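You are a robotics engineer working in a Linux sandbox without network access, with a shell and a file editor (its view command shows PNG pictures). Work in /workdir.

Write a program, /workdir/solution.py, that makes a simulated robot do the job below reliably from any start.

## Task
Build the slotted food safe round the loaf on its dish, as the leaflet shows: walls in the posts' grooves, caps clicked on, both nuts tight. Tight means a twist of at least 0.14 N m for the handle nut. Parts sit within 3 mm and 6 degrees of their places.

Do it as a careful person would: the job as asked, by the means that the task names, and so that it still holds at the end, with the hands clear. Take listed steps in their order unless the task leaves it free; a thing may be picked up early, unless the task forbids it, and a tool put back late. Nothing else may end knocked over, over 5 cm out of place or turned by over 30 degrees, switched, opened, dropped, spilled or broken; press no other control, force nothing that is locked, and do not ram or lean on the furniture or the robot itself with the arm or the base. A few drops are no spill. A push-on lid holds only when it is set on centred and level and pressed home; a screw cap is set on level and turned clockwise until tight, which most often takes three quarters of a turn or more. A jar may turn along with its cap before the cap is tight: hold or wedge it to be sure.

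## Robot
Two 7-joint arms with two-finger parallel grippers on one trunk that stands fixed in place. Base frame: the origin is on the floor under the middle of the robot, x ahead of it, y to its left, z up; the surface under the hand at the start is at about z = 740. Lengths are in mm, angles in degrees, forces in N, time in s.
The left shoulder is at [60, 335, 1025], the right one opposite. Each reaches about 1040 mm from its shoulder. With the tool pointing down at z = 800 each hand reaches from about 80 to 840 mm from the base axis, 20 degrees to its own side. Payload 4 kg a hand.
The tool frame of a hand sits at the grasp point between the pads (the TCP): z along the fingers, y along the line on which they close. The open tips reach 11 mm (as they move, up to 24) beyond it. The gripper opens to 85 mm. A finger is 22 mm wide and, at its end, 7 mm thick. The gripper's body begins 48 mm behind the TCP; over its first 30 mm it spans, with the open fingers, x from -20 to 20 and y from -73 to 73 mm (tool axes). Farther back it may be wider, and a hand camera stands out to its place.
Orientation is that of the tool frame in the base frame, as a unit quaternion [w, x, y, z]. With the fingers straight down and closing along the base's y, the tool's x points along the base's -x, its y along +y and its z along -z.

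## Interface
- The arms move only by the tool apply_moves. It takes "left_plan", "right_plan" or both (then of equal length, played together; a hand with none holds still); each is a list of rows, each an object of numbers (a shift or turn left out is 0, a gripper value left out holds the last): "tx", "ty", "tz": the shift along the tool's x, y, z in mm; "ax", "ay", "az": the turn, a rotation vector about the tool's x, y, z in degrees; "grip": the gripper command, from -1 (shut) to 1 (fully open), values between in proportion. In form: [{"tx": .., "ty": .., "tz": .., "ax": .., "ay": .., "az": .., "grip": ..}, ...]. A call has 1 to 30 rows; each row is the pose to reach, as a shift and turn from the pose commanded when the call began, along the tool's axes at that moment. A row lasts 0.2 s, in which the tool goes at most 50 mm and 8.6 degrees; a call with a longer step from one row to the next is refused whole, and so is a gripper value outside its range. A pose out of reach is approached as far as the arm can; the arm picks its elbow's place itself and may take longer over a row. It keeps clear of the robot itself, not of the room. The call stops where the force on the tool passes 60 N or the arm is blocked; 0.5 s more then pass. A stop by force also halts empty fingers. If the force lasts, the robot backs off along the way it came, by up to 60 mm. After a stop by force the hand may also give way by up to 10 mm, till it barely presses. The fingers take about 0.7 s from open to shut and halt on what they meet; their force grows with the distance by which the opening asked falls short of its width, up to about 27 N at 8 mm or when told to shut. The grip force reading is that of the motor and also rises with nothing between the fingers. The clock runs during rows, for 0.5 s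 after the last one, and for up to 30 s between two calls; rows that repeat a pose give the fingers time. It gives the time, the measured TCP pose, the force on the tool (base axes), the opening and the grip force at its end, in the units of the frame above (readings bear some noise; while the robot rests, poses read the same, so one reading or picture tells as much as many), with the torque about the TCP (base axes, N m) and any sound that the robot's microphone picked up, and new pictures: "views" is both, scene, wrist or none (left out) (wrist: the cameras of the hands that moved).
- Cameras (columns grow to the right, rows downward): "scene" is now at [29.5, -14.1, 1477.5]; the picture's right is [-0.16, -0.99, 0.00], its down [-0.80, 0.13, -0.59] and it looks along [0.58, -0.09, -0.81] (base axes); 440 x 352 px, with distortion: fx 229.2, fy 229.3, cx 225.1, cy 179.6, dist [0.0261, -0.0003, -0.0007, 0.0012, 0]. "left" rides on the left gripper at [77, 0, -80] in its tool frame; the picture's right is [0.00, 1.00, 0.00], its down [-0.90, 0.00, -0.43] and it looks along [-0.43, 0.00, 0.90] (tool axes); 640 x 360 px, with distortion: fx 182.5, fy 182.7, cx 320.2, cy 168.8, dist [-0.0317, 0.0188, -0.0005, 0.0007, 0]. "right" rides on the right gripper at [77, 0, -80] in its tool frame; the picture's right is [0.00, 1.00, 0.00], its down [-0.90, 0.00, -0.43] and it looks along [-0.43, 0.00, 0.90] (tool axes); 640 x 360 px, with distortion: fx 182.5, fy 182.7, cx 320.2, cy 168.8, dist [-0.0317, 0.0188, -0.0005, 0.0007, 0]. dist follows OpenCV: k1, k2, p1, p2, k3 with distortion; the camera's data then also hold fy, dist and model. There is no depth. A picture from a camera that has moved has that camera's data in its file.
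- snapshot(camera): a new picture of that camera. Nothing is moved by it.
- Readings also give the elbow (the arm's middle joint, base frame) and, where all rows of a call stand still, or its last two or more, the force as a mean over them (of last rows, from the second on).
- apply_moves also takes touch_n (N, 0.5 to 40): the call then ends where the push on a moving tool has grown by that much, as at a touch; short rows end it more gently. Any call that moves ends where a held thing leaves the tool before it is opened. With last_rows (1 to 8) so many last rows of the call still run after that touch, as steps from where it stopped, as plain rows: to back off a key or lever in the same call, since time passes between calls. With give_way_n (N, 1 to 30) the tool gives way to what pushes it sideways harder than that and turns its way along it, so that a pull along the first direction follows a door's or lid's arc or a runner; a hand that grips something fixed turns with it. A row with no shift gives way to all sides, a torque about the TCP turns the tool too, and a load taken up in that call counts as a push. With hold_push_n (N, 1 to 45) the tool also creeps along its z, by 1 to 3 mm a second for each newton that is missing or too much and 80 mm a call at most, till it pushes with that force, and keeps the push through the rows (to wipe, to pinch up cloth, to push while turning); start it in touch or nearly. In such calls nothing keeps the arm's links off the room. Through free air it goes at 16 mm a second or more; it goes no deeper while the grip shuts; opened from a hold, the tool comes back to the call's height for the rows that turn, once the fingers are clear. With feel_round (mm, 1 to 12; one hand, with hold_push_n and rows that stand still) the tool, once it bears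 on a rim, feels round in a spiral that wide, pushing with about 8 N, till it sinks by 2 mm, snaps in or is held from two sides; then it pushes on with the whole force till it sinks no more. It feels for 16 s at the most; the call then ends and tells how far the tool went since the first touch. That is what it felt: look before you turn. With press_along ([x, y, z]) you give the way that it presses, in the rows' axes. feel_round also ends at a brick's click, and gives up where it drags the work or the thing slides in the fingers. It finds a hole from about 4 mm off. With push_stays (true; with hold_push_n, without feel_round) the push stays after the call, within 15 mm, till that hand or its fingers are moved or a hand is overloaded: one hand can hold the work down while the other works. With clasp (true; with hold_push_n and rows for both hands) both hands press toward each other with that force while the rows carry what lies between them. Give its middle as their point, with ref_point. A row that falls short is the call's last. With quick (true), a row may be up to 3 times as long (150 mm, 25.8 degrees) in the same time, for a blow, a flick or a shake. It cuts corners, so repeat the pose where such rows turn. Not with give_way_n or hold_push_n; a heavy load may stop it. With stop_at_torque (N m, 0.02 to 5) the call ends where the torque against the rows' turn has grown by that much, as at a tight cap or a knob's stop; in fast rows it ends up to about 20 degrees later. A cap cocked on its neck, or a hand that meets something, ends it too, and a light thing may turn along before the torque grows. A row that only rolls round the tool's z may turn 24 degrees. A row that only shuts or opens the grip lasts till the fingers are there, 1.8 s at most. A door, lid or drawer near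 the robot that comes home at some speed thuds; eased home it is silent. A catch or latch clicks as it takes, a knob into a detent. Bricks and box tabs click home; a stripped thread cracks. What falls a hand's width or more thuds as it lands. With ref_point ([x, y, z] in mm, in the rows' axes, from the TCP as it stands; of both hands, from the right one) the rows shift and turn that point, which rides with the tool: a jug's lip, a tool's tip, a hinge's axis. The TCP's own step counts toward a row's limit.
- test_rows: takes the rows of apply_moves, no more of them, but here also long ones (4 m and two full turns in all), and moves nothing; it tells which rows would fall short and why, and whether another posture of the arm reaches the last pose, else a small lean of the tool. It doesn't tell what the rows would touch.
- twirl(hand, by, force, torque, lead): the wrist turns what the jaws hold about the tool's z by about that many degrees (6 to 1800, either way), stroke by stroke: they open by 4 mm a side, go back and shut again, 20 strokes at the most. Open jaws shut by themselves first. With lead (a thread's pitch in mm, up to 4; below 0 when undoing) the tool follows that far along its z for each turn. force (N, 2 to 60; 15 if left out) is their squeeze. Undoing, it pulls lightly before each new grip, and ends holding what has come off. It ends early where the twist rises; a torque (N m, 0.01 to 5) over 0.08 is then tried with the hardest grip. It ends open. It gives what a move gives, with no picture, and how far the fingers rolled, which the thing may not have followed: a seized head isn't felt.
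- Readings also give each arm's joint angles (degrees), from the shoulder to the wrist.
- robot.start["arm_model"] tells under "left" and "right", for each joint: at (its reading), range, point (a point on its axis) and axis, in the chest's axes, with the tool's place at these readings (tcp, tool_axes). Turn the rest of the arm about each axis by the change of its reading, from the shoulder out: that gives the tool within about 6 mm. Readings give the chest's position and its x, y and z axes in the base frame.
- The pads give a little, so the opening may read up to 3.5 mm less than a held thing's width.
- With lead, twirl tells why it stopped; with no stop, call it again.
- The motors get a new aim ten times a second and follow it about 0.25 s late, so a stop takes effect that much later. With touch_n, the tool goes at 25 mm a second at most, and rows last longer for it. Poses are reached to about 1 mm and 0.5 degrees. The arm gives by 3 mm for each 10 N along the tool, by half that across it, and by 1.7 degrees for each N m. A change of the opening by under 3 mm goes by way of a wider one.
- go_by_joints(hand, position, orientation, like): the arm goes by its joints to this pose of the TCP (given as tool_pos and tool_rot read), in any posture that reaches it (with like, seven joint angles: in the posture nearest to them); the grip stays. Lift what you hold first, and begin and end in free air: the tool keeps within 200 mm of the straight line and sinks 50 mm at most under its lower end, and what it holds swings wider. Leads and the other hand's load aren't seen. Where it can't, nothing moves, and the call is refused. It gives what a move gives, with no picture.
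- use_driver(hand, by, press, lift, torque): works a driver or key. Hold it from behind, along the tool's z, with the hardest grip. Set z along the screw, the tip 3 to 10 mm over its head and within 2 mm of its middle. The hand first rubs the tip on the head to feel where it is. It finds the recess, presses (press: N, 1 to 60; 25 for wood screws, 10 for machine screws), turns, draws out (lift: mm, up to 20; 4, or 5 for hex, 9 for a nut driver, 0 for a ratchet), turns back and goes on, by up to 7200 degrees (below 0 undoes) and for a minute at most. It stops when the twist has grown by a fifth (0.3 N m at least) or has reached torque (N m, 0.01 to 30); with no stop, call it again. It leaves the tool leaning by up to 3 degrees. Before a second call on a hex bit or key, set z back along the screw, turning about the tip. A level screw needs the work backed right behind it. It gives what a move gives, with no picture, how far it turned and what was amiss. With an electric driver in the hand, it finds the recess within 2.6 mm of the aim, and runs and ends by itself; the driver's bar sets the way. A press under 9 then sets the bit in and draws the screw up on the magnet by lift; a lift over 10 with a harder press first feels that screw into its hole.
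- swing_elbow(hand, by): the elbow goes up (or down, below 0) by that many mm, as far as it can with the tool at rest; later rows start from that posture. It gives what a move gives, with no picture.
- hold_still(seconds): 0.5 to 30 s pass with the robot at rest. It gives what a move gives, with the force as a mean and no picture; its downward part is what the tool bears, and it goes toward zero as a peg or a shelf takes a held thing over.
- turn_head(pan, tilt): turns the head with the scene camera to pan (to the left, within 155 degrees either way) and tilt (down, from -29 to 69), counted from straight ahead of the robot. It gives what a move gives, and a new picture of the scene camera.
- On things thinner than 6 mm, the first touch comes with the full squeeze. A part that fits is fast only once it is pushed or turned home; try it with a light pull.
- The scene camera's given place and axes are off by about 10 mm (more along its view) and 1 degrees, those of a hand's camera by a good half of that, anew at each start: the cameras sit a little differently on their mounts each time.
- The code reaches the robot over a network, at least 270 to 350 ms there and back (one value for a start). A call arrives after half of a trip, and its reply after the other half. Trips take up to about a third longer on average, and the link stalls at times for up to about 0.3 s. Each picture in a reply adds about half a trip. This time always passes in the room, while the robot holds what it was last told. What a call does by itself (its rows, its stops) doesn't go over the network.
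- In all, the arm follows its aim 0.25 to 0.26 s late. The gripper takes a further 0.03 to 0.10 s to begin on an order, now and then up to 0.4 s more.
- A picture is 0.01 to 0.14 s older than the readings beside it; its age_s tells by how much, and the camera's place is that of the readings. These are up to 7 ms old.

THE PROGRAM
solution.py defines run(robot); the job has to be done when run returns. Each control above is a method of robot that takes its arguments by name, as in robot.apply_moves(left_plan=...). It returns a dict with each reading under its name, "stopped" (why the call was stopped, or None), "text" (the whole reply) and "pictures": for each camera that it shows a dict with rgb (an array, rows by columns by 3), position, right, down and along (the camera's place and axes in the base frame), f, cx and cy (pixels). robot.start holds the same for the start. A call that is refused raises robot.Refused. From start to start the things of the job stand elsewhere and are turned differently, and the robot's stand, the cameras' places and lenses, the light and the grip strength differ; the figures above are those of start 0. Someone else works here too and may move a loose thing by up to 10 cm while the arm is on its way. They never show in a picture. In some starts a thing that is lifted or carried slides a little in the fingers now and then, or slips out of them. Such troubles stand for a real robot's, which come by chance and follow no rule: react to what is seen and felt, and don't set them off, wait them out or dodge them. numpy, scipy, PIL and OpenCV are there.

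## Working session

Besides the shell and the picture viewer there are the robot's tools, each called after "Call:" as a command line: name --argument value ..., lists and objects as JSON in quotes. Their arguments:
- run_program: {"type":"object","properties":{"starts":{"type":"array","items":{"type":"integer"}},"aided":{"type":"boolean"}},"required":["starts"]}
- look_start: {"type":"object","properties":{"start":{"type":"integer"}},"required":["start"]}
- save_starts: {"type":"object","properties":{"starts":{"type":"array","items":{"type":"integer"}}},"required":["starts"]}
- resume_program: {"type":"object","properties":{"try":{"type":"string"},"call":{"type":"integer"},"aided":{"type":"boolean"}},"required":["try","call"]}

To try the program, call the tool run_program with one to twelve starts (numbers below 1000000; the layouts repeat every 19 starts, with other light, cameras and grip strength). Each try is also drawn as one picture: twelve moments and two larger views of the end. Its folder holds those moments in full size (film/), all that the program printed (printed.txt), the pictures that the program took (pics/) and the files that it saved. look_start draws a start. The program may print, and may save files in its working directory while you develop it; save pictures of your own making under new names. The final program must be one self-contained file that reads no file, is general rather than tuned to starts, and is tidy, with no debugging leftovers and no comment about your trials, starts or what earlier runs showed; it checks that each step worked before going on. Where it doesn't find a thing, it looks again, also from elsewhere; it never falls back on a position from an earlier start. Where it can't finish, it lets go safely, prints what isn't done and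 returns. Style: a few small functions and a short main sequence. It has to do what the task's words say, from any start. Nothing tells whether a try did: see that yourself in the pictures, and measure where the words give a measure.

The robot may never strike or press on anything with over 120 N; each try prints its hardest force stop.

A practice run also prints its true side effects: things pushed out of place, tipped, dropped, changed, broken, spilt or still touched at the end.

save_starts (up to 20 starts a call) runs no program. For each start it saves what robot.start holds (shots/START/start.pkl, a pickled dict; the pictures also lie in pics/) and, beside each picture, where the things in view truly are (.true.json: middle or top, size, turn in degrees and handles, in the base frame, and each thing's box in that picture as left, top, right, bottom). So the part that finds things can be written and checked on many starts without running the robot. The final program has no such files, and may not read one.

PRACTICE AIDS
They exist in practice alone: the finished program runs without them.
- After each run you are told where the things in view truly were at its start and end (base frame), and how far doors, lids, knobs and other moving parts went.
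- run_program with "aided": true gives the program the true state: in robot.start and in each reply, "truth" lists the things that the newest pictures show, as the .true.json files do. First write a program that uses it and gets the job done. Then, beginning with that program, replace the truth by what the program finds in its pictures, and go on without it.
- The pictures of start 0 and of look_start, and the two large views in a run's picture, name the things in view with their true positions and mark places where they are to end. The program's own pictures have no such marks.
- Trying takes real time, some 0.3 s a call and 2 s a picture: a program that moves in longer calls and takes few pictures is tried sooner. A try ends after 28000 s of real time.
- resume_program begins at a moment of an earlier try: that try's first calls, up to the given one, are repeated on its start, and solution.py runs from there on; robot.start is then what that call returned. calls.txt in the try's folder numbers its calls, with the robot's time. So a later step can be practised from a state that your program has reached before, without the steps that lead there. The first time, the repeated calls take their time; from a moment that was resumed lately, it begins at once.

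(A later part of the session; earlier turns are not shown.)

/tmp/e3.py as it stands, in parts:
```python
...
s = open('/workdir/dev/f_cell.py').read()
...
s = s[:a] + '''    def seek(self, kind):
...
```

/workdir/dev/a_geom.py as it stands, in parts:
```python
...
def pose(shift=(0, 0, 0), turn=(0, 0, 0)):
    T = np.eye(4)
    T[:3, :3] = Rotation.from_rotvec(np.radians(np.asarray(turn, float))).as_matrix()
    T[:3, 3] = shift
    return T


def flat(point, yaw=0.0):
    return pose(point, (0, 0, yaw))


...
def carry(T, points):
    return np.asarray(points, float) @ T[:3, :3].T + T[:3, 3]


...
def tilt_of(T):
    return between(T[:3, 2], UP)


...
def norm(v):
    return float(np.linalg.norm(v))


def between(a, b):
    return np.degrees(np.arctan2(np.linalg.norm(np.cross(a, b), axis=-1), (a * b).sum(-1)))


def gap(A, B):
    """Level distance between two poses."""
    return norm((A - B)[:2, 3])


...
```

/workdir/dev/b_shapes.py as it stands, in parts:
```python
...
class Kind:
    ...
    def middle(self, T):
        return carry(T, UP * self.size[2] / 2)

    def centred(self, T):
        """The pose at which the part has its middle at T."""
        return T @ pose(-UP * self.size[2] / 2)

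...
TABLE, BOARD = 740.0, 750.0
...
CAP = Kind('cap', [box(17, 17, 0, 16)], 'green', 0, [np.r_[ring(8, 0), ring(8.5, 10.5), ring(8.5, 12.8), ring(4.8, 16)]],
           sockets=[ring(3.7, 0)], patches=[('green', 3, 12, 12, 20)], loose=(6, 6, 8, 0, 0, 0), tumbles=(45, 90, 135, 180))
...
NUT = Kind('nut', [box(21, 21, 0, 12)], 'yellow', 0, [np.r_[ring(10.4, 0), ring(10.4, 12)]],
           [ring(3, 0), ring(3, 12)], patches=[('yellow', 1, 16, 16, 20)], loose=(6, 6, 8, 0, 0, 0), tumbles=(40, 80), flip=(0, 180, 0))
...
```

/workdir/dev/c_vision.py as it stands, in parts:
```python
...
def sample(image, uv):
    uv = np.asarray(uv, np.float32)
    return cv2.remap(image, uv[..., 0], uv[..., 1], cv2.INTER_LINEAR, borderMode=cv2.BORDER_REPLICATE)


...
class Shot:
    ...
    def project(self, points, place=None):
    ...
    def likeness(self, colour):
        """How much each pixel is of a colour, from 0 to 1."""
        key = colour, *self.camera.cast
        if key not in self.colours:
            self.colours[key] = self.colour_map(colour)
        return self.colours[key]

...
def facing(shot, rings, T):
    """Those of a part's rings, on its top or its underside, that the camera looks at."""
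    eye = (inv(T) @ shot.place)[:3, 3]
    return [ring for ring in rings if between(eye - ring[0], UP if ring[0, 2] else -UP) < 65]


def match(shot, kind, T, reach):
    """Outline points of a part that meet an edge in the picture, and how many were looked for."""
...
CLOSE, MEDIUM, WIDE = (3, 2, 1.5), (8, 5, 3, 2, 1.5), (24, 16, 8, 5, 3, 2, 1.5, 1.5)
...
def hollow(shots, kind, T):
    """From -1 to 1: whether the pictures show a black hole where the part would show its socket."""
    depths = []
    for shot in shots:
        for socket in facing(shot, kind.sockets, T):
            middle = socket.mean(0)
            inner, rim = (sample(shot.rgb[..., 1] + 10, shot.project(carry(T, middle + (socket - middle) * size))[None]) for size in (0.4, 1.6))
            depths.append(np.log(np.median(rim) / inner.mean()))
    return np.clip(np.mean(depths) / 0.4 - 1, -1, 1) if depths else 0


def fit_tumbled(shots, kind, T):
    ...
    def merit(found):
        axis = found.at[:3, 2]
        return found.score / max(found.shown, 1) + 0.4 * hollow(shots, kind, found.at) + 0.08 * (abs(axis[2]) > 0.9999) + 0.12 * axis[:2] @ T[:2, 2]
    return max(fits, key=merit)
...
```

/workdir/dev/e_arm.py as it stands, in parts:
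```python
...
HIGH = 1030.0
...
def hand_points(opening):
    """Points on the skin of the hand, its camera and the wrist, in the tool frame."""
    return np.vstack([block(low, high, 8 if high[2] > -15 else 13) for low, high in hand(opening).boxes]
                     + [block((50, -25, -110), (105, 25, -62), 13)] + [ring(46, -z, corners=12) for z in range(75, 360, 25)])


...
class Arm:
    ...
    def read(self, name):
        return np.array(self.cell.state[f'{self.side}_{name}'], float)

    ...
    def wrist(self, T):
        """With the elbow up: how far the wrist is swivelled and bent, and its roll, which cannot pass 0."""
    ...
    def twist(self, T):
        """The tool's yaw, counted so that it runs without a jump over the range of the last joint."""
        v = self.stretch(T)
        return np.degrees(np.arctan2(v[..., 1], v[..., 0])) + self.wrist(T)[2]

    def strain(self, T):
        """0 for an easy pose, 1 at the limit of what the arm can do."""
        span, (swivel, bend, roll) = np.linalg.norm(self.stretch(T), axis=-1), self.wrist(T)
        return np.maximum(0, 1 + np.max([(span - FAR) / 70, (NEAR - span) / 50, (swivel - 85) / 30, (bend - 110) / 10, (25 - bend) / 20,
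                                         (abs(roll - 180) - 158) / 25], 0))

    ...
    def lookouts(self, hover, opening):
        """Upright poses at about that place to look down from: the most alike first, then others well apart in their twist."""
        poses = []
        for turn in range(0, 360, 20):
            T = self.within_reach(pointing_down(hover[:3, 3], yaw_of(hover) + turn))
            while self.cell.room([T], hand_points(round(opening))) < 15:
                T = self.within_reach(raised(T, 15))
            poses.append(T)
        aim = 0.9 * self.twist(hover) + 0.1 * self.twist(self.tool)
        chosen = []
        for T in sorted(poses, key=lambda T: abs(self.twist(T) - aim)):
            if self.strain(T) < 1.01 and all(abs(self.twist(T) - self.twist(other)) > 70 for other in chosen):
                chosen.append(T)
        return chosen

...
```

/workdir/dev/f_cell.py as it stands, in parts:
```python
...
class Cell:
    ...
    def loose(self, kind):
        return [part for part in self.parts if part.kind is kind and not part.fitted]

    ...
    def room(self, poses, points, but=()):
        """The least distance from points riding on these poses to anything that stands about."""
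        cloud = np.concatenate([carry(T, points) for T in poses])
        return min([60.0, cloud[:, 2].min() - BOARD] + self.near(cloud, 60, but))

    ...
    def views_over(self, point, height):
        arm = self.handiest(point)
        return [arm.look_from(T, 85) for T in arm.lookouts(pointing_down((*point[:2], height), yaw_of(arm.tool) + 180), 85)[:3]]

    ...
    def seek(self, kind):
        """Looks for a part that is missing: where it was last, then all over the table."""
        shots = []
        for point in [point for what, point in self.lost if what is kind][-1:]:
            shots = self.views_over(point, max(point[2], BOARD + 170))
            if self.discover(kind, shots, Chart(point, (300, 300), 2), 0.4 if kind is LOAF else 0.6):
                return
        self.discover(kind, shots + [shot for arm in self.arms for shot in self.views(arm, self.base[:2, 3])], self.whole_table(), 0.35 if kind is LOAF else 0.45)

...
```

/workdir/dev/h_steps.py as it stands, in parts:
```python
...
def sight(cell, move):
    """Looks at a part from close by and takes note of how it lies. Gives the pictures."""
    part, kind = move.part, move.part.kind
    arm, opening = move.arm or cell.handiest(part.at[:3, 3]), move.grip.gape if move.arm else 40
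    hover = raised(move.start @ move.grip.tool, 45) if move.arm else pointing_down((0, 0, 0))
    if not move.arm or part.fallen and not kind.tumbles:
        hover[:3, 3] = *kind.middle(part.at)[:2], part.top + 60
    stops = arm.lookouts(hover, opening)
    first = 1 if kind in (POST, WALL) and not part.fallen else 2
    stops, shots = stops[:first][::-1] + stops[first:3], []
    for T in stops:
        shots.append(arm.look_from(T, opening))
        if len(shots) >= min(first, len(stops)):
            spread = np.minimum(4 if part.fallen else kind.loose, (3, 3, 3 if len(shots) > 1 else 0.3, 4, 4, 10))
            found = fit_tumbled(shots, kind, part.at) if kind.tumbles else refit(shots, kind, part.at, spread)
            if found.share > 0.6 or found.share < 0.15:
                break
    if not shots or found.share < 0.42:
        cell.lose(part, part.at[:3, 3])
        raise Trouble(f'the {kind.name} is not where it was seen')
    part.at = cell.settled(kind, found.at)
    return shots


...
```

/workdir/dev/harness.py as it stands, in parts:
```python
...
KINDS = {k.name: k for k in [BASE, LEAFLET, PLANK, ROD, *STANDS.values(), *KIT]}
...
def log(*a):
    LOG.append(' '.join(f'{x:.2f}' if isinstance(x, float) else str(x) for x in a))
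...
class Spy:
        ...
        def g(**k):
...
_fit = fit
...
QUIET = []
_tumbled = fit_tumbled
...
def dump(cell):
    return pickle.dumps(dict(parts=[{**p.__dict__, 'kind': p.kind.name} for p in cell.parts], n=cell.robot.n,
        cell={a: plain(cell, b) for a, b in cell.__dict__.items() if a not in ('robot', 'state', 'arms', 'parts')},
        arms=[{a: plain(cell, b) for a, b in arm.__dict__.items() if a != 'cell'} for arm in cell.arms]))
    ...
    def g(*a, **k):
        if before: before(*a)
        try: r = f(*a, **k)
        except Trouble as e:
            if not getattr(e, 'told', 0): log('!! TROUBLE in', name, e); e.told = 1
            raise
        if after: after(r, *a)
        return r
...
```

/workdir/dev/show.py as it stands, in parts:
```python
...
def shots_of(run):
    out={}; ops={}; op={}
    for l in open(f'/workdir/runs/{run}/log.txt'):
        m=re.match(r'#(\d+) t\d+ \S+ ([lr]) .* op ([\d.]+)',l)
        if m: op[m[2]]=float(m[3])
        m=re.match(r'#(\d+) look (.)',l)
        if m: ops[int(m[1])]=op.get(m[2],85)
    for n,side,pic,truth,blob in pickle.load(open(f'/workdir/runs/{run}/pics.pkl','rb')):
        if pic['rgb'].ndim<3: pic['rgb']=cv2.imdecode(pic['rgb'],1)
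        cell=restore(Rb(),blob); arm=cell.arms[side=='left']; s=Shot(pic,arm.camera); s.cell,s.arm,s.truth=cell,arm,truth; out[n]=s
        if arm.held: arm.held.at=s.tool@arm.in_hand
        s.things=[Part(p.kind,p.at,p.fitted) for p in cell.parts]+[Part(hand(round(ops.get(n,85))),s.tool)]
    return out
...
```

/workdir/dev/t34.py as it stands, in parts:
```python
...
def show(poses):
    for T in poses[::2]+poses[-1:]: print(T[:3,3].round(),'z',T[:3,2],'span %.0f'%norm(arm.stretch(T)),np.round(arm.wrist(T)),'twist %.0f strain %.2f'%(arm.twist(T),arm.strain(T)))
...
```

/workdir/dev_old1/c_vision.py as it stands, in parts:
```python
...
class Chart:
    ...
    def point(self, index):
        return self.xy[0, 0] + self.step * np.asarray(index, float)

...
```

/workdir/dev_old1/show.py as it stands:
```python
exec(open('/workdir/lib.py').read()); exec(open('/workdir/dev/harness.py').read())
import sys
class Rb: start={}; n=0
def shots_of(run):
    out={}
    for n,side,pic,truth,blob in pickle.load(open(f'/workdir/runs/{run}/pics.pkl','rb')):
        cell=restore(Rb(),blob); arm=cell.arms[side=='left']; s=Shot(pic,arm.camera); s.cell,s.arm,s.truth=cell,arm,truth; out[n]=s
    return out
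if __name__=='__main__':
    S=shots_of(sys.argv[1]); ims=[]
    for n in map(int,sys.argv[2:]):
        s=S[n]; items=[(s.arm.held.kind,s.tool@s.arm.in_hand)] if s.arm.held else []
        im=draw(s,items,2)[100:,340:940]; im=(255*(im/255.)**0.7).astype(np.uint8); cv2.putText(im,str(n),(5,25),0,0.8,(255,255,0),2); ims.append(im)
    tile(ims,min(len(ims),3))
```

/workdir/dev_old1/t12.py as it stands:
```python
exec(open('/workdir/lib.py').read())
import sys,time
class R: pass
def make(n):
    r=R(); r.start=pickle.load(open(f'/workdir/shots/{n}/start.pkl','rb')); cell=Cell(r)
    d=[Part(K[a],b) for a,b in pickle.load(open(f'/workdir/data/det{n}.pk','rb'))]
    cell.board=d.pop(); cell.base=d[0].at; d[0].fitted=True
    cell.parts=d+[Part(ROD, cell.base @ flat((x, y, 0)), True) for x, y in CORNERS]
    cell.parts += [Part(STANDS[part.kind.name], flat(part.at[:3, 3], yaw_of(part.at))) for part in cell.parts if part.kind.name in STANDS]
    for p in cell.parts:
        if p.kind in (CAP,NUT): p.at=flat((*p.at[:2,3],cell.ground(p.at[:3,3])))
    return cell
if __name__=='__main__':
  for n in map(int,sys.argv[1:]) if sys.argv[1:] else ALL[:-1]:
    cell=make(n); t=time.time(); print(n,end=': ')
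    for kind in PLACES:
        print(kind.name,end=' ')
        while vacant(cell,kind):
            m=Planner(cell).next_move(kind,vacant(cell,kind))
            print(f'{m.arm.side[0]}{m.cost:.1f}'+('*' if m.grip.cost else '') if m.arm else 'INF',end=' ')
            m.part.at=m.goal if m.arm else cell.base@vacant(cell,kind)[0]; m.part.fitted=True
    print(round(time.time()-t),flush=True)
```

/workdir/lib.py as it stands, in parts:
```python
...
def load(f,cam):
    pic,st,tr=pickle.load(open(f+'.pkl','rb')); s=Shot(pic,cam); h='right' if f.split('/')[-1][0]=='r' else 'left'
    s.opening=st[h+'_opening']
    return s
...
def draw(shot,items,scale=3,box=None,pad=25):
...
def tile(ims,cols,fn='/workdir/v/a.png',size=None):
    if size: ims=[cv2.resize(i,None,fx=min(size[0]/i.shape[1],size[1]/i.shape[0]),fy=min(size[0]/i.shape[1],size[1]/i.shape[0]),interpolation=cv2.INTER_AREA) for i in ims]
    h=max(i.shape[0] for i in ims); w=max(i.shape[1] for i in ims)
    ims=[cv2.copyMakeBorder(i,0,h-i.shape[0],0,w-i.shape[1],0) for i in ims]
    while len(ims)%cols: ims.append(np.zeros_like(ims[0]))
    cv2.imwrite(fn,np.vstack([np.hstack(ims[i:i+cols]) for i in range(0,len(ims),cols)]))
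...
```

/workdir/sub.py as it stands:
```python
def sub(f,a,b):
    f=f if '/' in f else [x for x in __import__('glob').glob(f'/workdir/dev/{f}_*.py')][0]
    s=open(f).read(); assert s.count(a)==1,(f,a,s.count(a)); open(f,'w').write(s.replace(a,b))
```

```bash
cd /workdir && cp -r dev dev_old4 2>/dev/null; cat > /tmp/e.py <<'EOF'
from sub import sub
sub('e', """            while self.cell.room([T], hand_points(round(opening))) < 15:
""", """            while self.wrist(T)[1] < 26 or self.cell.room([T], hand_points(round(opening))) < 15:
""")
sub('e', """        chosen = []
        for T in sorted(poses, key=lambda T: abs(self.twist(T) - aim)):
            if self.strain(T) < 1.01 and""", """        chosen, limit = [], max(1, self.strain(np.array(poses)).min()) + 0.01
        for T in sorted(poses, key=lambda T: abs(self.twist(T) - aim)):
            if self.strain(T) < limit and""")
sub('f', "self.views_over(point, max(point[2], BOARD + 170))", "self.views_over(point, np.clip(point[2], BOARD + 170, HIGH))")
sub('h', "    if not shots or found.share < 0.42:", "    if found.share < 0.42:")
EOF
PYTHONPATH=/workdir python3 /tmp/e.py
cat > dev/t43.py <<'EOF'
exec(open('/workdir/dev/show.py').read().split("if __name__")[0])
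S=shots_of('037_start139'); shots=[S[280],S[282]]; cell=S[282].cell; part=cell.loose(CAP)[0]; T=part.at; kind=CAP; QUIET.append(1)
print('prior tilt',tilt_of(T),T[:3,2])
fits=[]
for tilt in (0,*kind.tumbles):
    for yaw in range(0,360,60) if tilt%180 else [0]:
        frame=flat(kind.middle(fits[0].at if fits else T),yaw); start=kind.centred(frame@pose(turn=(0,tilt,0)))
        f=_fit(shots,kind,start,(6,6,6,*((0,12,20) if tilt%180 else (0,0,0))),MEDIUM if fits else WIDE[1:],frame); fits.append(f)
        print(tilt,yaw,'tilt %.0f'%tilt_of(f.at),f.at[:3,2],'share %.2f'%f.share,f.shown,'hollow %.2f'%hollow(shots,kind,f.at),'low %.1f'%carry(f.at,kind.skin)[:,2].min())
b=_tumbled(shots,kind,T)
tile([draw(s,[(CAP,b.at)],8,'auto',12) for s in shots]+[draw(s,[],8)[::-1,::-1][max(0,int(s.project(kind.middle(b.at))[1]-25)*8):int(s.project(kind.middle(b.at))[1]+25)*8,int(s.project(kind.middle(b.at))[0]-25)*8:int(s.project(kind.middle(b.at))[0]+25)*8][::-1,::-1] for s in shots],4,size=(350,350))
EOF
OMP_NUM_THREADS=1 python3 dev/t43.py; grep -E 'tumbled|TAKE cap|SET_DOWN' runs/037_start139/log.txt | cut -c1-170
```

```text
prior tilt 108.0 [ 0.48  0.82 -0.31]
0 0 tilt 0 [0. 0. 1.] share 0.70 70 hollow 0.00 low 750.2
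45 0 tilt 23 [0.39 0.03 0.92] share 0.71 70 hollow 0.00 low 748.1
45 60 tilt 47 [0.54 0.5  0.68] share 0.75 73 hollow 0.00 low 748.3
45 120 tilt 5 [0.07 0.05 1.  ] share 0.73 70 hollow 0.00 low 749.6
45 180 tilt 65 [-0.81  0.42  0.42] share 0.73 70 hollow 0.00 low 745.3
45 240 tilt 72 [-0.37 -0.88  0.3 ] share 0.78 72 hollow 0.00 low 748.5
45 300 tilt 17 [ 0.21 -0.2   0.96] share 0.75 67 hollow 0.00 low 747.4
90 0 tilt 109 [ 0.84 -0.42 -0.33] share 0.63 71 hollow 0.00 low 747.8
90 60 tilt 95 [ 0.45  0.89 -0.08] share 0.86 84 hollow -0.87 low 750.0
90 120 tilt 67 [-0.81  0.44  0.39] share 0.70 70 hollow 0.00 low 745.6
90 180 tilt 68 [-0.83  0.42  0.37] share 0.71 70 hollow 0.00 low 746.1
90 240 tilt 76 [-0.4  -0.88  0.25] share 0.81 72 hollow 0.00 low 748.5
90 300 tilt 111 [ 0.83 -0.44 -0.35] share 0.65 71 hollow 0.00 low 748.0
135 0 tilt 138 [ 0.59 -0.31 -0.74] share 0.53 83 hollow -1.00 low 746.2
135 60 tilt 96 [ 0.44  0.89 -0.1 ] share 0.86 84 hollow -0.85 low 749.8
135 120 tilt 138 [-0.19  0.64 -0.74] share 0.45 95 hollow -1.00 low 747.5
135 180 tilt 138 [-0.6  -0.3  -0.74] share 0.54 85 hollow -1.00 low 749.5
135 240 tilt 115 [-0.56 -0.71 -0.43] share 0.63 84 hollow 0.00 low 748.3
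135 300 tilt 138 [ 0.58 -0.33 -0.75] share 0.53 83 hollow -1.00 low 745.7
180 0 tilt 180 [ 0.  0. -1.] share 0.51 95 hollow -1.00 low 747.8
   tumbled cap share 1.00 66 mid [358.   73.  757.6] was [358.6  73.1 758. ] tilt 0.00 yaw 0.00
TAKE cap right 1.28 grip 0.00 [358.  73. 750.] tilt 0.00 lean 0.00 ->  [-75. -75. 101.   0.   0. 180.] lean 0.00
   tumbled cap share 1.00 70 mid [721.2 374.1 748.1] was [719.5 373.9 748. ] tilt 0.00 yaw 0.00
TAKE cap left 1.65 grip 0.00 [721.2 374.1 740. ] tilt 0.00 lean 0.00 ->  [-75.  75. 101.   0.   0.  90.] lean 0.00
   tumbled cap share 0.97 72 mid [720.9 198.4 747.7] was [720.6 198.8 748. ] tilt 0.66 yaw 60.70
TAKE cap left 1.93 grip 0.00 [720.9 198.4 740. ] tilt 0.00 lean 0.00 ->  [ 75.  75. 101.   0.   0.  90.] lean 0.00
   tumbled cap share 0.87 61 mid [477.3 402.2 748.7] was [476.7 401.7 748. ] tilt 180.00 yaw 180.00
TAKE cap left 4.52 grip 1.20 [477.3 402.2 756. ] tilt 180.00 lean 30.00 -> STOP [178. 179.  12.  28. 105. -20.] lean 42.00
SET_DOWN [391.9 110.6 762. ]
   tumbled cap share 0.75 73 mid [393.3 113.2 759.6] was [395.7 117.2 759.6] tilt 46.94 yaw 42.07
TAKE cap left 2.97 grip 0.48 [389.  109.2 755.8] tilt 46.94 lean 22.94 ->  [ 75. -75. 101.   0.   0.  -0.] lean 24.00
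SET_DOWN [389.  109.2 755.8]
   tumbled cap share 0.96 72 mid [391.6 109.9 758.8] was [393.3 113.2 761.3] tilt 89.50 yaw -37.34
TAKE cap right 4.91 grip 1.20 [386.2 104.1 758.4] tilt 89.50 lean 17.40 -> STOP [172. 187.   2.  10. -16.  61.] lean 57.00
SET_DOWN [391.9 110.6 752.5]
   tumbled cap share 0.97 64 mid [390.8 111.8 757.5] was [394.  109.4 760.1] tilt 0.00 yaw 0.00
TAKE cap right 2.07 grip 0.24 [390.8 111.8 750. ] tilt 0.00 lean 12.00 ->  [ 75. -75. 101.   0.   0.  90.] lean 12.00
   tumbled nut share 0.89 108 mid [537.7 248.9 756. ] was [537.4 249.6 756. ] tilt 0.46 yaw -121.25
   tumbled nut share 0.91 94 mid [609.2 385.1 750.6] was [608.6 382.  746. ] tilt 90.27 yaw -178.69
SET_DOWN [531.9 110.6 750. ]
   tumbled nut share 0.75 104 mid [532.4 110.8 756.5] was [531.9 110.6 756. ] tilt 0.00 yaw 0.00
```

View /workdir/v/a.png

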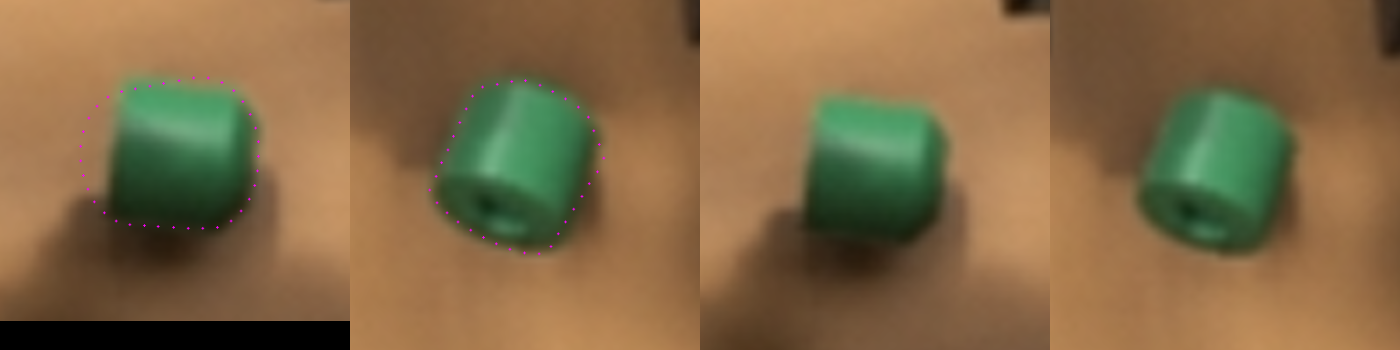

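```bash
cd /workdir && cat > dev/t44.py <<'EOF'
exec(open('/workdir/dev/show.py').read().split("if __name__")[0])
QUIET.append(1); out=[]
def hol(shots,kind,T):
    r=[]
    for shot in shots:
        for socket in facing(shot,kind.sockets,T):
            m=socket.mean(0); g=lambda size: sample(shot.rgb[...,1]+10,shot.project(carry(T,m+(socket-m)*size))[None])
            rim=np.median(g(1.6)); r.append((np.log(rim/g(.4).mean()),np.log(rim/np.percentile([g(.3),g(.65)],15))))
    return np.mean(r,0) if r else np.array([np.nan]*2)
for f in sorted(glob.glob('/workdir/runs/0[1-9]*/log.txt')):
    run=f.split('/')[-2]; txt=open(f).read()
    if 'tumbled cap' not in txt: continue
    try: S=shots_of(run)
    except Exception as e: print(run,'skip',repr(e)[:50]); continue
    looks=[]
    for l in txt.split('\n'):
        if l.startswith('SIGHT'): looks=[]
        m=re.match(r'#(\d+) look',l)
        if m: looks.append(int(m[1]))
        m=re.match(r'\s+tumbled cap share (\S+) \d+ mid \[(.*)\] was \[(.*)\] tilt (\S+)',l)
        if m:
            shots=[S[n] for n in looks]; was=np.array(m[3].split(),float); cell=shots[-1].cell
            T=min(cell.loose(CAP),key=lambda p:norm(CAP.middle(p.at)-was)).at; kind=CAP; fits=[]
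            for tilt in (0,*kind.tumbles):
                for yaw in range(0,360,60) if tilt%180 else [0]:
                    frame=flat(kind.middle(fits[0].at if fits else T),yaw); start=kind.centred(frame@pose(turn=(0,tilt,0)))
                    fits.append(_fit(shots,kind,start,(6,6,6,*((0,12,20) if tilt%180 else (0,0,0))),MEDIUM if fits else WIDE[1:],frame))
            out.append((run,looks,T,float(m[4]),[(F.at,F.met,F.shown,hol(shots,kind,F.at)) for F in fits],[s.rgb[max(0,int(s.project(was)[1])-22):int(s.project(was)[1])+22,max(0,int(s.project(was)[0])-22):int(s.project(was)[0])+22] for s in shots]))
pickle.dump(out,open('/workdir/data/caps.pk','wb')); print(len(out))
EOF
OMP_NUM_THREADS=1 python3 dev/t44.py
cat > dev/t45.py <<'EOF'
exec(open('/workdir/lib.py').read())
out=pickle.load(open('/workdir/data/caps.pk','rb'))
def merit(c,T,new):
    at,met,shown,h=c; ax=at[:3,2]; s=(met-(shown-met)/2)/max(shown,1)
    if new: return s+0.4*np.nan_to_num(np.clip(h[1]/0.4-1,-1,1))+0.08*(abs(ax[2])>0.9999 or abs(ax[2])<0.15)+0.12*ax[:2]@T[:2,2]
    return s+0.4*np.nan_to_num(np.clip(h[0]/0.4-1,-1,1))+0.08*(abs(ax[2])>0.9999)+0.12*ax[:2]@T[:2,2]
for run,looks,T,tl,cs,ims in out:
    row=f'{run[:3]} {looks} prior {tilt_of(T):.0f}:'
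    for new in (0,1):
        cs.sort(key=lambda c:-merit(c,T,new)); b=cs[0]; r=next(c for c in cs if between(c[0][:3,2],b[0][:3,2])>30)
        row+=f' | t{tilt_of(b[0]):.0f} s{b[1]/b[2]:.2f} h{b[3][new]:.2f} lead {merit(b,T,new)-merit(r,T,new):.2f} over t{tilt_of(r[0]):.0f} h{r[3][new]:.2f}'
    print(row)
EOF
OMP_NUM_THREADS=1 python3 dev/t45.py
```

```text
45
020 [233, 235, 238, 240, 242] prior 0: | t0 s1.00 hnan lead 0.44 over t89 hnan | t0 s1.00 hnan lead 0.36 over t89 hnan
020 [245, 247, 251, 253, 255] prior 0: | t0 s0.98 hnan lead 0.37 over t84 hnan | t0 s0.98 hnan lead 0.29 over t84 hnan
020 [258, 260, 264, 266, 269] prior 0: | t0 s0.97 hnan lead 0.42 over t83 hnan | t0 s0.97 hnan lead 0.34 over t83 hnan
020 [272, 274, 276, 283, 290, 299, 302, 304, 306, 309, 311, 313] prior 0: | t180 s0.66 h2.09 lead 0.60 over t27 hnan | t180 s0.66 h2.17 lead 0.60 over t27 hnan
020 [272, 274, 276, 283, 290, 299, 302, 304, 306, 309, 311, 313] prior 0: | t179 s0.78 h1.82 lead 0.53 over t0 hnan | t179 s0.78 h1.90 lead 0.53 over t0 hnan
020 [315, 317, 324, 331, 340, 342, 344, 346] prior 0: | t177 s0.74 h1.51 lead 0.49 over t0 hnan | t177 s0.74 h1.60 lead 0.49 over t0 hnan
021 [235, 237, 242, 247] prior 0: | t0 s1.00 hnan lead 0.40 over t85 hnan | t0 s1.00 hnan lead 0.32 over t85 hnan
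021 [251, 253, 259, 266, 269, 271, 273, 276, 278, 280] prior 0: | t0 s0.97 hnan lead 0.32 over t90 hnan | t0 s0.97 hnan lead 0.24 over t90 hnan
021 [283, 285, 291, 296] prior 0: | t0 s1.00 hnan lead 0.42 over t90 hnan | t0 s1.00 hnan lead 0.34 over t90 hnan
021 [299, 301] prior 0: | t170 s0.83 h1.55 lead 0.52 over t0 hnan | t170 s0.83 h1.65 lead 0.52 over t0 hnan
021 [313, 315] prior 108: | t88 s1.00 hnan lead 0.33 over t53 hnan | t88 s1.00 hnan lead 0.41 over t53 hnan
021 [326, 328, 334, 343, 346, 348, 350] prior 0: | t0 s1.00 hnan lead 0.42 over t84 hnan | t0 s1.00 hnan lead 0.34 over t84 hnan
021 [352, 354, 358, 360, 362] prior 0: | t94 s1.00 hnan lead 0.16 over t78 hnan | t94 s1.00 hnan lead 0.24 over t78 hnan
021 [365, 367, 371, 373, 375] prior 94: | t91 s1.00 hnan lead 0.11 over t42 hnan | t91 s1.00 hnan lead 0.19 over t42 hnan
021 [378, 380, 384, 386, 388] prior 48: | t91 s1.00 hnan lead 0.02 over t50 hnan | t91 s1.00 hnan lead 0.10 over t50 hnan
021 [391, 393, 397, 399, 401] prior 50: | t95 s1.00 hnan lead 0.02 over t47 hnan | t95 s1.00 hnan lead 0.10 over t47 hnan
021 [404, 406] prior 47: | t92 s1.00 hnan lead 0.02 over t49 hnan | t92 s1.00 hnan lead 0.10 over t49 hnan
033 [308, 310, 317, 322] prior 0: | t0 s1.00 hnan lead 0.46 over t89 hnan | t0 s1.00 hnan lead 0.38 over t89 hnan
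033 [325, 327] prior 0: | t180 s0.90 h1.66 lead 0.29 over t0 hnan | t180 s0.90 h1.78 lead 0.29 over t0 hnan
033 [339, 341, 348, 353] prior 0: | t0 s0.97 hnan lead 0.47 over t89 hnan | t0 s0.97 hnan lead 0.39 over t89 hnan
033 [355, 357] prior 108: | t85 s0.88 hnan lead 0.06 over t20 hnan | t97 s0.83 h0.34 lead 0.09 over t85 hnan
033 [369, 371] prior 18: | t180 s0.82 h1.27 lead 0.31 over t0 hnan | t180 s0.82 h1.54 lead 0.31 over t0 hnan
033 [383, 385] prior 108: | t86 s0.97 hnan lead 0.37 over t26 hnan | t86 s0.97 hnan lead 0.45 over t26 hnan
033 [396, 398, 404, 409] prior 0: | t0 s1.00 hnan lead 0.49 over t86 hnan | t0 s1.00 hnan lead 0.41 over t86 hnan
033 [412, 414] prior 0: | t0 s0.96 hnan lead 0.41 over t90 hnan | t0 s0.96 hnan lead 0.33 over t90 hnan
033 [425, 427, 435, 440] prior 0: | t1 s0.97 hnan lead 0.44 over t91 hnan | t1 s0.97 hnan lead 0.36 over t91 hnan
034 [226, 228, 236, 241] prior 0: | t0 s0.92 hnan lead 0.35 over t84 hnan | t0 s0.92 hnan lead 0.27 over t84 hnan
034 [243, 245, 252, 257] prior 0: | t0 s0.97 hnan lead 0.43 over t85 hnan | t0 s0.97 hnan lead 0.35 over t85 hnan
034 [260, 262, 270, 275] prior 0: | t0 s0.97 hnan lead 0.50 over t84 hnan | t0 s0.97 hnan lead 0.42 over t84 hnan
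034 [277, 279, 287, 292] prior 0: | t0 s0.90 hnan lead 0.30 over t85 hnan | t0 s0.90 hnan lead 0.22 over t85 hnan
035 [209, 211, 219, 224] prior 0: | t0 s0.99 hnan lead 0.44 over t82 hnan | t0 s0.99 hnan lead 0.36 over t82 hnan
035 [226, 228, 236, 241] prior 0: | t0 s1.00 hnan lead 0.42 over t80 hnan | t0 s1.00 hnan lead 0.42 over t80 hnan
035 [244, 246, 255, 260] prior 0: | t0 s0.97 hnan lead 0.41 over t90 hnan | t0 s0.97 hnan lead 0.33 over t90 hnan
035 [262, 264, 272, 278] prior 0: | t0 s1.00 hnan lead 0.41 over t91 hnan | t0 s1.00 hnan lead 0.33 over t91 hnan
036 [214, 216, 223, 228] prior 0: | t0 s0.97 hnan lead 0.45 over t86 hnan | t0 s0.97 hnan lead 0.37 over t86 hnan
036 [230, 232, 238, 243] prior 0: | t0 s0.97 hnan lead 0.42 over t91 hnan | t0 s0.97 hnan lead 0.34 over t91 hnan
036 [247, 249, 256, 261] prior 0: | t0 s0.95 hnan lead 0.40 over t91 hnan | t0 s0.95 hnan lead 0.32 over t91 hnan
036 [264, 266, 274, 279] prior 0: | t0 s0.93 hnan lead 0.28 over t93 hnan | t0 s0.93 hnan lead 0.20 over t93 hnan
037 [221, 223, 229, 234] prior 0: | t0 s1.00 hnan lead 0.39 over t87 hnan | t0 s1.00 hnan lead 0.31 over t87 hnan
037 [237, 239, 245, 250] prior 0: | t0 s1.00 hnan lead 0.46 over t86 hnan | t0 s1.00 hnan lead 0.38 over t86 hnan
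037 [252, 254, 260, 265] prior 0: | t1 s0.97 hnan lead 0.41 over t90 hnan | t1 s0.97 hnan lead 0.33 over t90 hnan
037 [267, 269] prior 0: | t180 s0.87 h1.25 lead 0.22 over t0 hnan | t180 s0.87 h1.36 lead 0.22 over t0 hnan
037 [280, 282, 289, 297, 305, 313, 328, 330, 332] prior 108: | t47 s0.75 hnan lead 0.08 over t0 hnan | t96 s0.86 h0.25 lead 0.12 over t47 hnan
037 [335, 337] prior 47: | t89 s0.96 hnan lead 0.42 over t18 hnan | t89 s0.96 hnan lead 0.50 over t18 hnan
037 [350, 352, 359, 364] prior 18: | t0 s0.97 hnan lead 0.45 over t91 hnan | t0 s0.97 hnan lead 0.37 over t91 hnan
```

```bash
cd /workdir && cat >> dev/t45.py <<'EOF'
print()
hs=[]
for run,looks,T,tl,cs,ims in out:
    b=max(cs,key=lambda c:merit(c,T,1)); hs.append(max([c[3][1] for c in cs if between(c[0][:3,2],b[0][:3,2])>60 and c[3][1]==c[3][1] and c[1]/c[2]>.6] or [-9]))
print(np.sort(hs)[::-1][:15])
EOF
OMP_NUM_THREADS=1 python3 dev/t45.py | tail -2
cat > /tmp/e.py <<'EOF'
from sub import sub
sub('c', '''whether the pictures show a black hole where''', '''whether the pictures show a dark hole where''')
sub('c', '''            inner, rim = (sample(shot.rgb[..., 1] + 10, shot.project(carry(T, middle + (socket - middle) * size))[None]) for size in (0.4, 1.6))
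            depths.append(np.log(np.median(rim) / inner.mean()))
    return np.clip(np.mean(depths) / 0.4 - 1, -1, 1)''', '''            *inner, rim = sample(shot.rgb[..., 1] + 10, shot.project(carry(T, [middle + (socket - middle) * size for size in (0.3, 0.65, 1.6)])))
            depths.append(np.log(np.median(rim) / np.percentile(inner, 15)))
    return np.clip(np.mean(depths) / 0.35 - 1, -1, 1)''')
sub('c', '''        return found.score / max(found.shown, 1) + 0.4 * hollow(shots, kind, found.at) + 0.08 * (abs(axis[2]) > 0.9999) + 0.12 * axis[:2] @ T[:2, 2]''',
'''        stable = not 0.15 < abs(axis[2]) < 0.9999
        return found.score / max(found.shown, 1) + 0.4 * hollow(shots, kind, found.at) + 0.08 * stable + 0.12 * axis[:2] @ T[:2, 2]''')
EOF
PYTHONPATH=/workdir python3 /tmp/e.py
cat > dev/t46.py <<'EOF'
exec(open('/workdir/dev/show.py').read().split("if __name__")[0])
QUIET.append(1)
for f in sorted(glob.glob('/workdir/runs/0[23]*/log.txt')):
    run=f.split('/')[-2]; txt=open(f).read()
    if 'tumbled' not in txt: continue
    try: S=shots_of(run)
    except Exception as e: continue
    looks=[]; row=run[:3]
    for l in txt.split('\n'):
        if l.startswith('SIGHT'): looks=[]
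        m=re.match(r'#(\d+) look',l)
        if m: looks.append(int(m[1]))
        m=re.match(r'\s+tumbled (\w+) share (\S+) \d+ mid \[(.*)\] was \[(.*)\] tilt (\S+)',l)
        if m and (m[1]=='nut' or float(m[5])>5):
            kind=KINDS[m[1]]; shots=[S[n] for n in looks]; was=np.array(m[4].split(),float); cell=shots[-1].cell
            T=min([p for p in cell.parts if p.kind is kind],key=lambda p:norm(kind.middle(p.at)-was)).at; b=_tumbled(shots,kind,T)
            row+=f' {m[1][0]}{float(m[5]):.0f}>{tilt_of(b.at):.0f}({b.share:.2f})'
    print(row,flush=True)
EOF
OMP_NUM_THREADS=1 python3 dev/t46.py
```

```text
[0.47 0.37 0.34 0.32 0.31 0.3  0.29 0.28 0.26 0.24 0.24 0.23 0.22 0.21 0.21]
020 c180>0(1.00) c179>0(0.98) c180>0(0.97) c27>180(0.66)
021 c170>170(0.83) c88>88(1.00) c94>94(1.00) c48>91(1.00) c50>91(1.00) c47>95(1.00) c49>92(1.00)
022 n3>3(0.77) n91>91(1.00) n91>91(0.88)
023 n0>0(0.74) n91>91(0.99) n0>0(0.85)
024 n0>0(0.72) n90>91(0.96) n0>0(0.85)
033 c180>180(0.90) c85>97(0.83) c180>180(0.82) c83>86(0.97) n0>0(0.75) n0>0(0.94)
034 n43>96(0.68) n32>32(0.87) n0>0(0.94) n0>0(0.84)
035 n89>89(0.97) n0>0(0.83) n37>37(0.98)
036 n0>0(0.70) n0>0(0.92)
037 c180>180(0.87) c47>96(0.86) c90>89(0.96) n0>0(0.89) n90>90(0.91) n0>0(0.75)
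```

```bash
cd /workdir; (for n in 18 0 1 3 4 5 7 8 9; do echo "$n: $(OMP_NUM_THREADS=1 timeout 200 python3 dev/fake.py $n 2>&1 | tr '\n' ';' | cut -c1-400)"; done > /tmp/f1.txt &  for n in 10 11 12 13 14 15 16 17; do echo "$n: $(OMP_NUM_THREADS=1 timeout 200 python3 dev/fake.py $n 2>&1| tr '\n' ';' | cut -c1-400)"; done > /tmp/f2.txt; wait); cat /tmp/f1.txt /tmp/f2.txt
```

```text
18: t 771.7000000000004 calls 332 pics 76 cpu 23.346143145;
0: t 773.0500000000003 calls 331 pics 76 cpu 21.750684832;
1: t 783.8500000000003 calls 335 pics 76 cpu 21.447019028;
3: t 779.9500000000002 calls 333 pics 76 cpu 23.223302146;
4: t 758.3000000000005 calls 328 pics 76 cpu 24.535333891;
5: t 788.3000000000008 calls 348 pics 80 cpu 33.733225182;
7: t 758.7000000000003 calls 324 pics 76 cpu 22.435314868;
8: t 753.8000000000005 calls 326 pics 76 cpu 21.752510574;
9: t 775.5000000000003 calls 328 pics 76 cpu 23.190016146;
10: t 817.4500000000006 calls 349 pics 78 cpu 22.394582762;
11: t 760.4500000000003 calls 327 pics 76 cpu 20.780770839;
12: t 759.4500000000003 calls 327 pics 76 cpu 20.58931768;
13: Traceback (most recent call last):;  File "/workdir/dev/fake.py", line 3, in <module>;    c0=make(n); tumble(c0,n); rng=np.random.default_rng(int(sys.argv[3]) if sys.argv[3:] else 0);  File "<string>", line 8, in make;FileNotFoundError: [Errno 2] No such file or directory: '/workdir/data/det13.pk';
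14: t 761.3500000000003 calls 325 pics 76 cpu 21.011810135;
15: t 779.4500000000004 calls 327 pics 76 cpu 21.610817623;
16: t 772.8000000000005 calls 330 pics 76 cpu 21.677256835;
17: t 780.1000000000004 calls 328 pics 76 cpu 29.43202168;
```

```bash
cd /workdir && grep -E 'SIGHT nut|tumbled nut|TAKE nut|look' runs/034_start137/log.txt | sed -n '/SIGHT nut/,$p' | head -16 | cut -c1-170; cat > dev/t47.py <<'EOF'
exec(open('/workdir/dev/show.py').read().split("if __name__")[0])
S=shots_of(sys.argv[1]); shots=[S[int(n)] for n in sys.argv[2:]]; cell=shots[-1].cell; kind=NUT; QUIET.append(1)
T=min(cell.loose(NUT),key=lambda p:gap(p.at,shots[-1].tool)).at
fits=[]
for tilt in (0,*kind.tumbles):
    for yaw in range(0,360,60) if tilt%180 else [0]:
        frame=flat(kind.middle(fits[0].at if fits else T),yaw); start=kind.centred(frame@pose(turn=(0,tilt,0)))
        f=_fit(shots,kind,start,(6,6,6,*((0,12,20) if tilt%180 else (0,0,0))),MEDIUM if fits else WIDE[1:],frame); fits.append(f)
        print(tilt,yaw,'tilt %.0f'%tilt_of(f.at),f.at[:3,2],kind.middle(f.at),'share %.2f'%f.share,f.shown,'low %.1f'%carry(f.at,kind.skin)[:,2].min())
b=_tumbled(shots,kind,T); tr=kind.centred(flat((211.5,175,750.7),np.degrees(np.arctan2(-.04,-.54)))@pose(turn=(0,33,0)))
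def crop(s,im):
    u=s.project(kind.middle(b.at)).astype(int); return np.ascontiguousarray(im[::-1,::-1][max(0,u[1]-28)*8:(u[1]+28)*8,(u[0]-28)*8:(u[0]+28)*8])
ims=[]
for s in shots:
    ims+=[crop(s,draw(s,[(kind,b.at)],8)),crop(s,draw(s,[(kind,tr)],8)),crop(s,cv2.resize(np.dstack([s.likeness('yellow')*255]*3).astype(np.uint8),None,fx=8,fy=8)[::-1,::-1])]
tile(ims,3,size=(350,350))
EOF
n=$(grep -E 'SIGHT nut|tumbled nut|look' runs/034_start137/log.txt | sed -n '/SIGHT nut/,/tumbled/p' | sed '/tumbled/q' | grep -o '^#[0-9]*' | tr -d '#' | tr '\n' ' '); OMP_NUM_THREADS=1 python3 dev/t47.py 034_start137 $n
```

```text
SIGHT nut right 1.45 [355.1  61.4 750. ]
#313 look right
#315 look right
   tumbled nut share 0.72 78 mid [354.5  61.1 761.3] was [355.1  61.4 756. ] tilt 43.23 yaw -100.61
TAKE nut right 6.71 grip 1.20 [355.3  65.1 757.1] tilt 43.23 lean 27.73 -> STOP [199. -64.   3.  14.  14. -90.] lean 40.00
#322 look right
#324 look right
#326 look right
SIGHT nut right 5.74 [211.5 174.4 740. ]
#328 look right
#330 look right
   tumbled nut share 0.87 100 mid [211.  174.8 751.3] was [211.5 174.4 746. ] tilt 32.23 yaw -176.71
TAKE nut right 0.57 grip 0.00 [214.2 175.  745.5] tilt 32.23 lean 32.23 ->  [ 62.   0. 113.   0.   0.   0.] lean 0.00
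#338 look right
#342 look right
SIGHT nut right 9.71 [355.3  65.1 757.1]
0 0 tilt 0 [0. 0. 1.] [354.42  61.39 756.8 ] share 0.63 76 low 750.8
40 0 tilt 43 [ 0.67 -0.07  0.74] [354.91  60.72 759.87] share 0.56 78 low 748.4
40 60 tilt 50 [0.59 0.48 0.65] [354.97  61.4  759.23] share 0.54 79 low 747.4
40 120 tilt 66 [-0.34  0.85  0.4 ] [354.18  61.25 760.05] share 0.63 78 low 748.1
40 180 tilt 46 [-0.71 -0.03  0.7 ] [353.89  60.58 759.51] share 0.58 78 low 747.9
40 240 tilt 43 [-0.14 -0.67  0.73] [354.45  61.05 761.26] share 0.72 78 low 749.8
40 300 tilt 42 [ 0.12 -0.66  0.74] [354.42  60.82 760.  ] share 0.64 77 low 748.6
80 0 tilt 80 [0.98 0.1  0.18] [352.88  59.2  752.97] share 0.65 49 low 741.7
80 60 tilt 68 [-0.01  0.93  0.37] [354.19  61.33 760.6 ] share 0.66 77 low 748.7
80 120 tilt 68 [-0.34  0.86  0.37] [354.15  61.09 759.91] share 0.63 78 low 748.0
80 180 tilt 65 [-0.9  -0.07  0.43] [355.33  60.32 756.66] share 0.68 63 low 744.7
80 240 tilt 69 [-0.47 -0.81  0.35] [354.6  61.7 762.3] share 0.56 50 low 750.5
80 300 tilt 96 [ 0.82 -0.56 -0.1 ] [353.83  61.84 762.56] share 0.68 50 low 751.6
```

View /workdir/v/a.png

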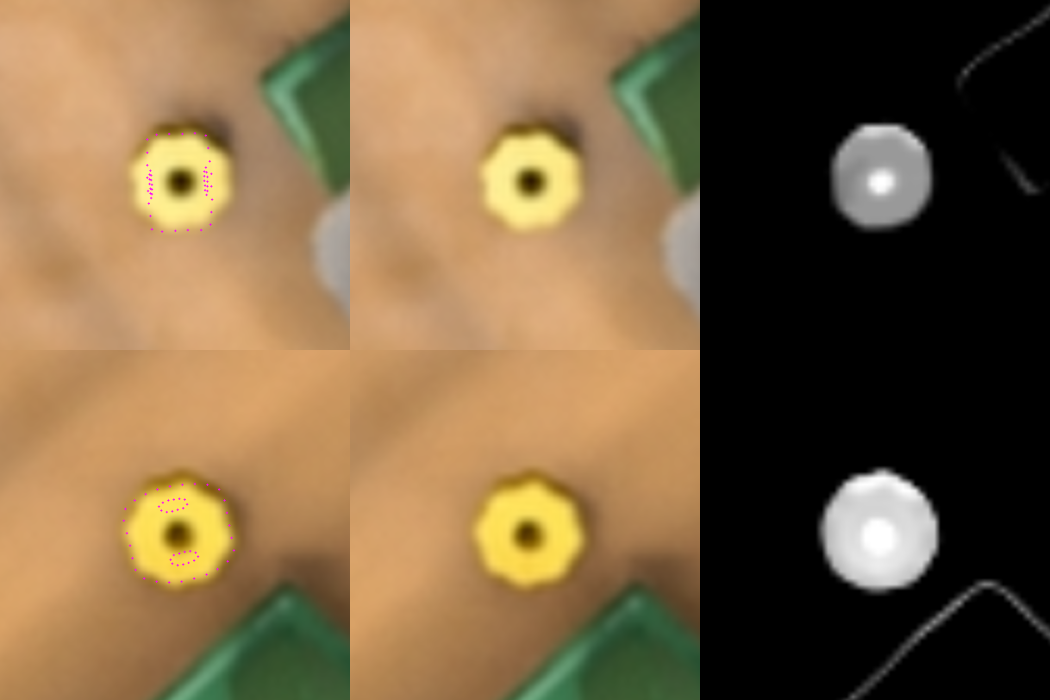

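```bash
cd /workdir && cat > /tmp/e.py <<'EOF'
from sub import sub
sub('c', '''a dark hole where the part would show its socket."""''', '''a dark hole where the part would show one."""''')
sub('c', '''        for socket in facing(shot, kind.sockets, T):
            middle = socket.mean(0)
''', '''        for hole in facing(shot, [*kind.holes, *kind.sockets], T):
            middle = hole.mean(0)
''')
sub('c', "middle + (socket - middle) * size", "middle + (hole - middle) * size")
EOF
PYTHONPATH=/workdir python3 /tmp/e.py
cat > dev/t48.py <<'EOF'
exec(open('/workdir/dev/show.py').read().split("if __name__")[0])
QUIET.append(1); ims=[]
for f in sorted(glob.glob('/workdir/runs/0[23]*/log.txt')):
    run=f.split('/')[-2]; txt=open(f).read()
    if 'tumbled nut' not in txt: continue
    try: S=shots_of(run)
    except Exception as e: continue
    looks=[]
    for l in txt.split('\n'):
        if l.startswith('SIGHT'): looks=[]
        m=re.match(r'#(\d+) look',l)
        if m: looks.append(int(m[1]))
        m=re.match(r'\s+tumbled (nut) share (\S+) \d+ mid \[(.*)\] was \[(.*)\] tilt (\S+)',l)
        if m:
            kind=KINDS[m[1]]; shots=[S[n] for n in looks]; was=np.array(m[4].split(),float); cell=shots[-1].cell
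            T=min([p for p in cell.parts if p.kind is kind],key=lambda p:norm(kind.middle(p.at)-was)).at; b=_tumbled(shots,kind,T)
            print(run[:3],looks,f'{float(m[5]):.0f} > {tilt_of(b.at):.0f} share {b.share:.2f} hollow {hollow(shots,kind,b.at):.2f}',kind.middle(b.at))
            s=shots[-1]; u=s.project(kind.middle(b.at)).astype(int); ims.append(np.ascontiguousarray(draw(s,[(kind,b.at)],5)[::-1,::-1][max(0,u[1]-20)*5:(u[1]+20)*5,(u[0]-20)*5:(u[0]+20)*5]))
tile(ims,7,size=(180,180))
EOF
OMP_NUM_THREADS=1 python3 dev/t48.py
```

```text
022 [253, 255] 3 > 3 share 0.77 hollow 1.00 [537.96 248.84 756.21]
022 [269, 271] 91 > 91 share 1.00 hollow 0.00 [609.42 384.11 749.83]
022 [296, 298] 91 > 91 share 0.88 hollow 0.00 [664.78 343.57 760.16]
023 [252, 254] 0 > 0 share 0.74 hollow 1.00 [538.01 249.07 756.46]
023 [267, 269] 91 > 91 share 0.99 hollow 0.00 [609.32 384.12 749.81]
023 [284, 286] 0 > 0 share 0.85 hollow 1.00 [591.63 130.83 756.17]
024 [252, 254] 0 > 0 share 0.72 hollow 1.00 [537.89 248.89 756.13]
024 [267, 269] 90 > 91 share 0.96 hollow 0.00 [609.23 384.05 749.82]
024 [284, 286] 0 > 0 share 0.85 hollow 1.00 [592.38 130.07 755.87]
033 [458, 460] 0 > 0 share 0.75 hollow 1.00 [603.67 282.34 756.2 ]
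033 [475, 477] 0 > 0 share 0.94 hollow 1.00 [ 309.82 -155.75  746.  ]
034 [313, 315] 43 > 0 share 0.63 hollow 1.00 [354.42  61.39 756.8 ]
034 [328, 330] 32 > 32 share 0.87 hollow 1.00 [211.   174.8  751.29]
034 [344, 346] 0 > 0 share 0.94 hollow 1.00 [368.82  57.11 756.68]
034 [358, 360] 0 > 0 share 0.84 hollow 1.00 [ 490.86 -219.83  756.33]
035 [298, 300] 89 > 89 share 0.97 hollow 0.00 [260.33 -77.24 752.79]
035 [311, 313] 0 > 0 share 0.83 hollow 1.00 [540.6   26.59 758.21]
035 [327, 329] 37 > 37 share 0.98 hollow 1.00 [433.05 277.97 753.41]
036 [299, 301] 0 > 0 share 0.70 hollow 1.00 [502.98 358.18 755.37]
036 [315, 317] 0 > 0 share 0.92 hollow 1.00 [635.61 -78.9  756.26]
037 [384, 386] 0 > 0 share 0.89 hollow 1.00 [537.67 248.93 755.96]
037 [399, 401] 90 > 90 share 0.91 hollow 0.78 [609.21 385.09 750.6 ]
037 [414, 416] 0 > 0 share 0.75 hollow 1.00 [532.36 110.83 756.53]
```

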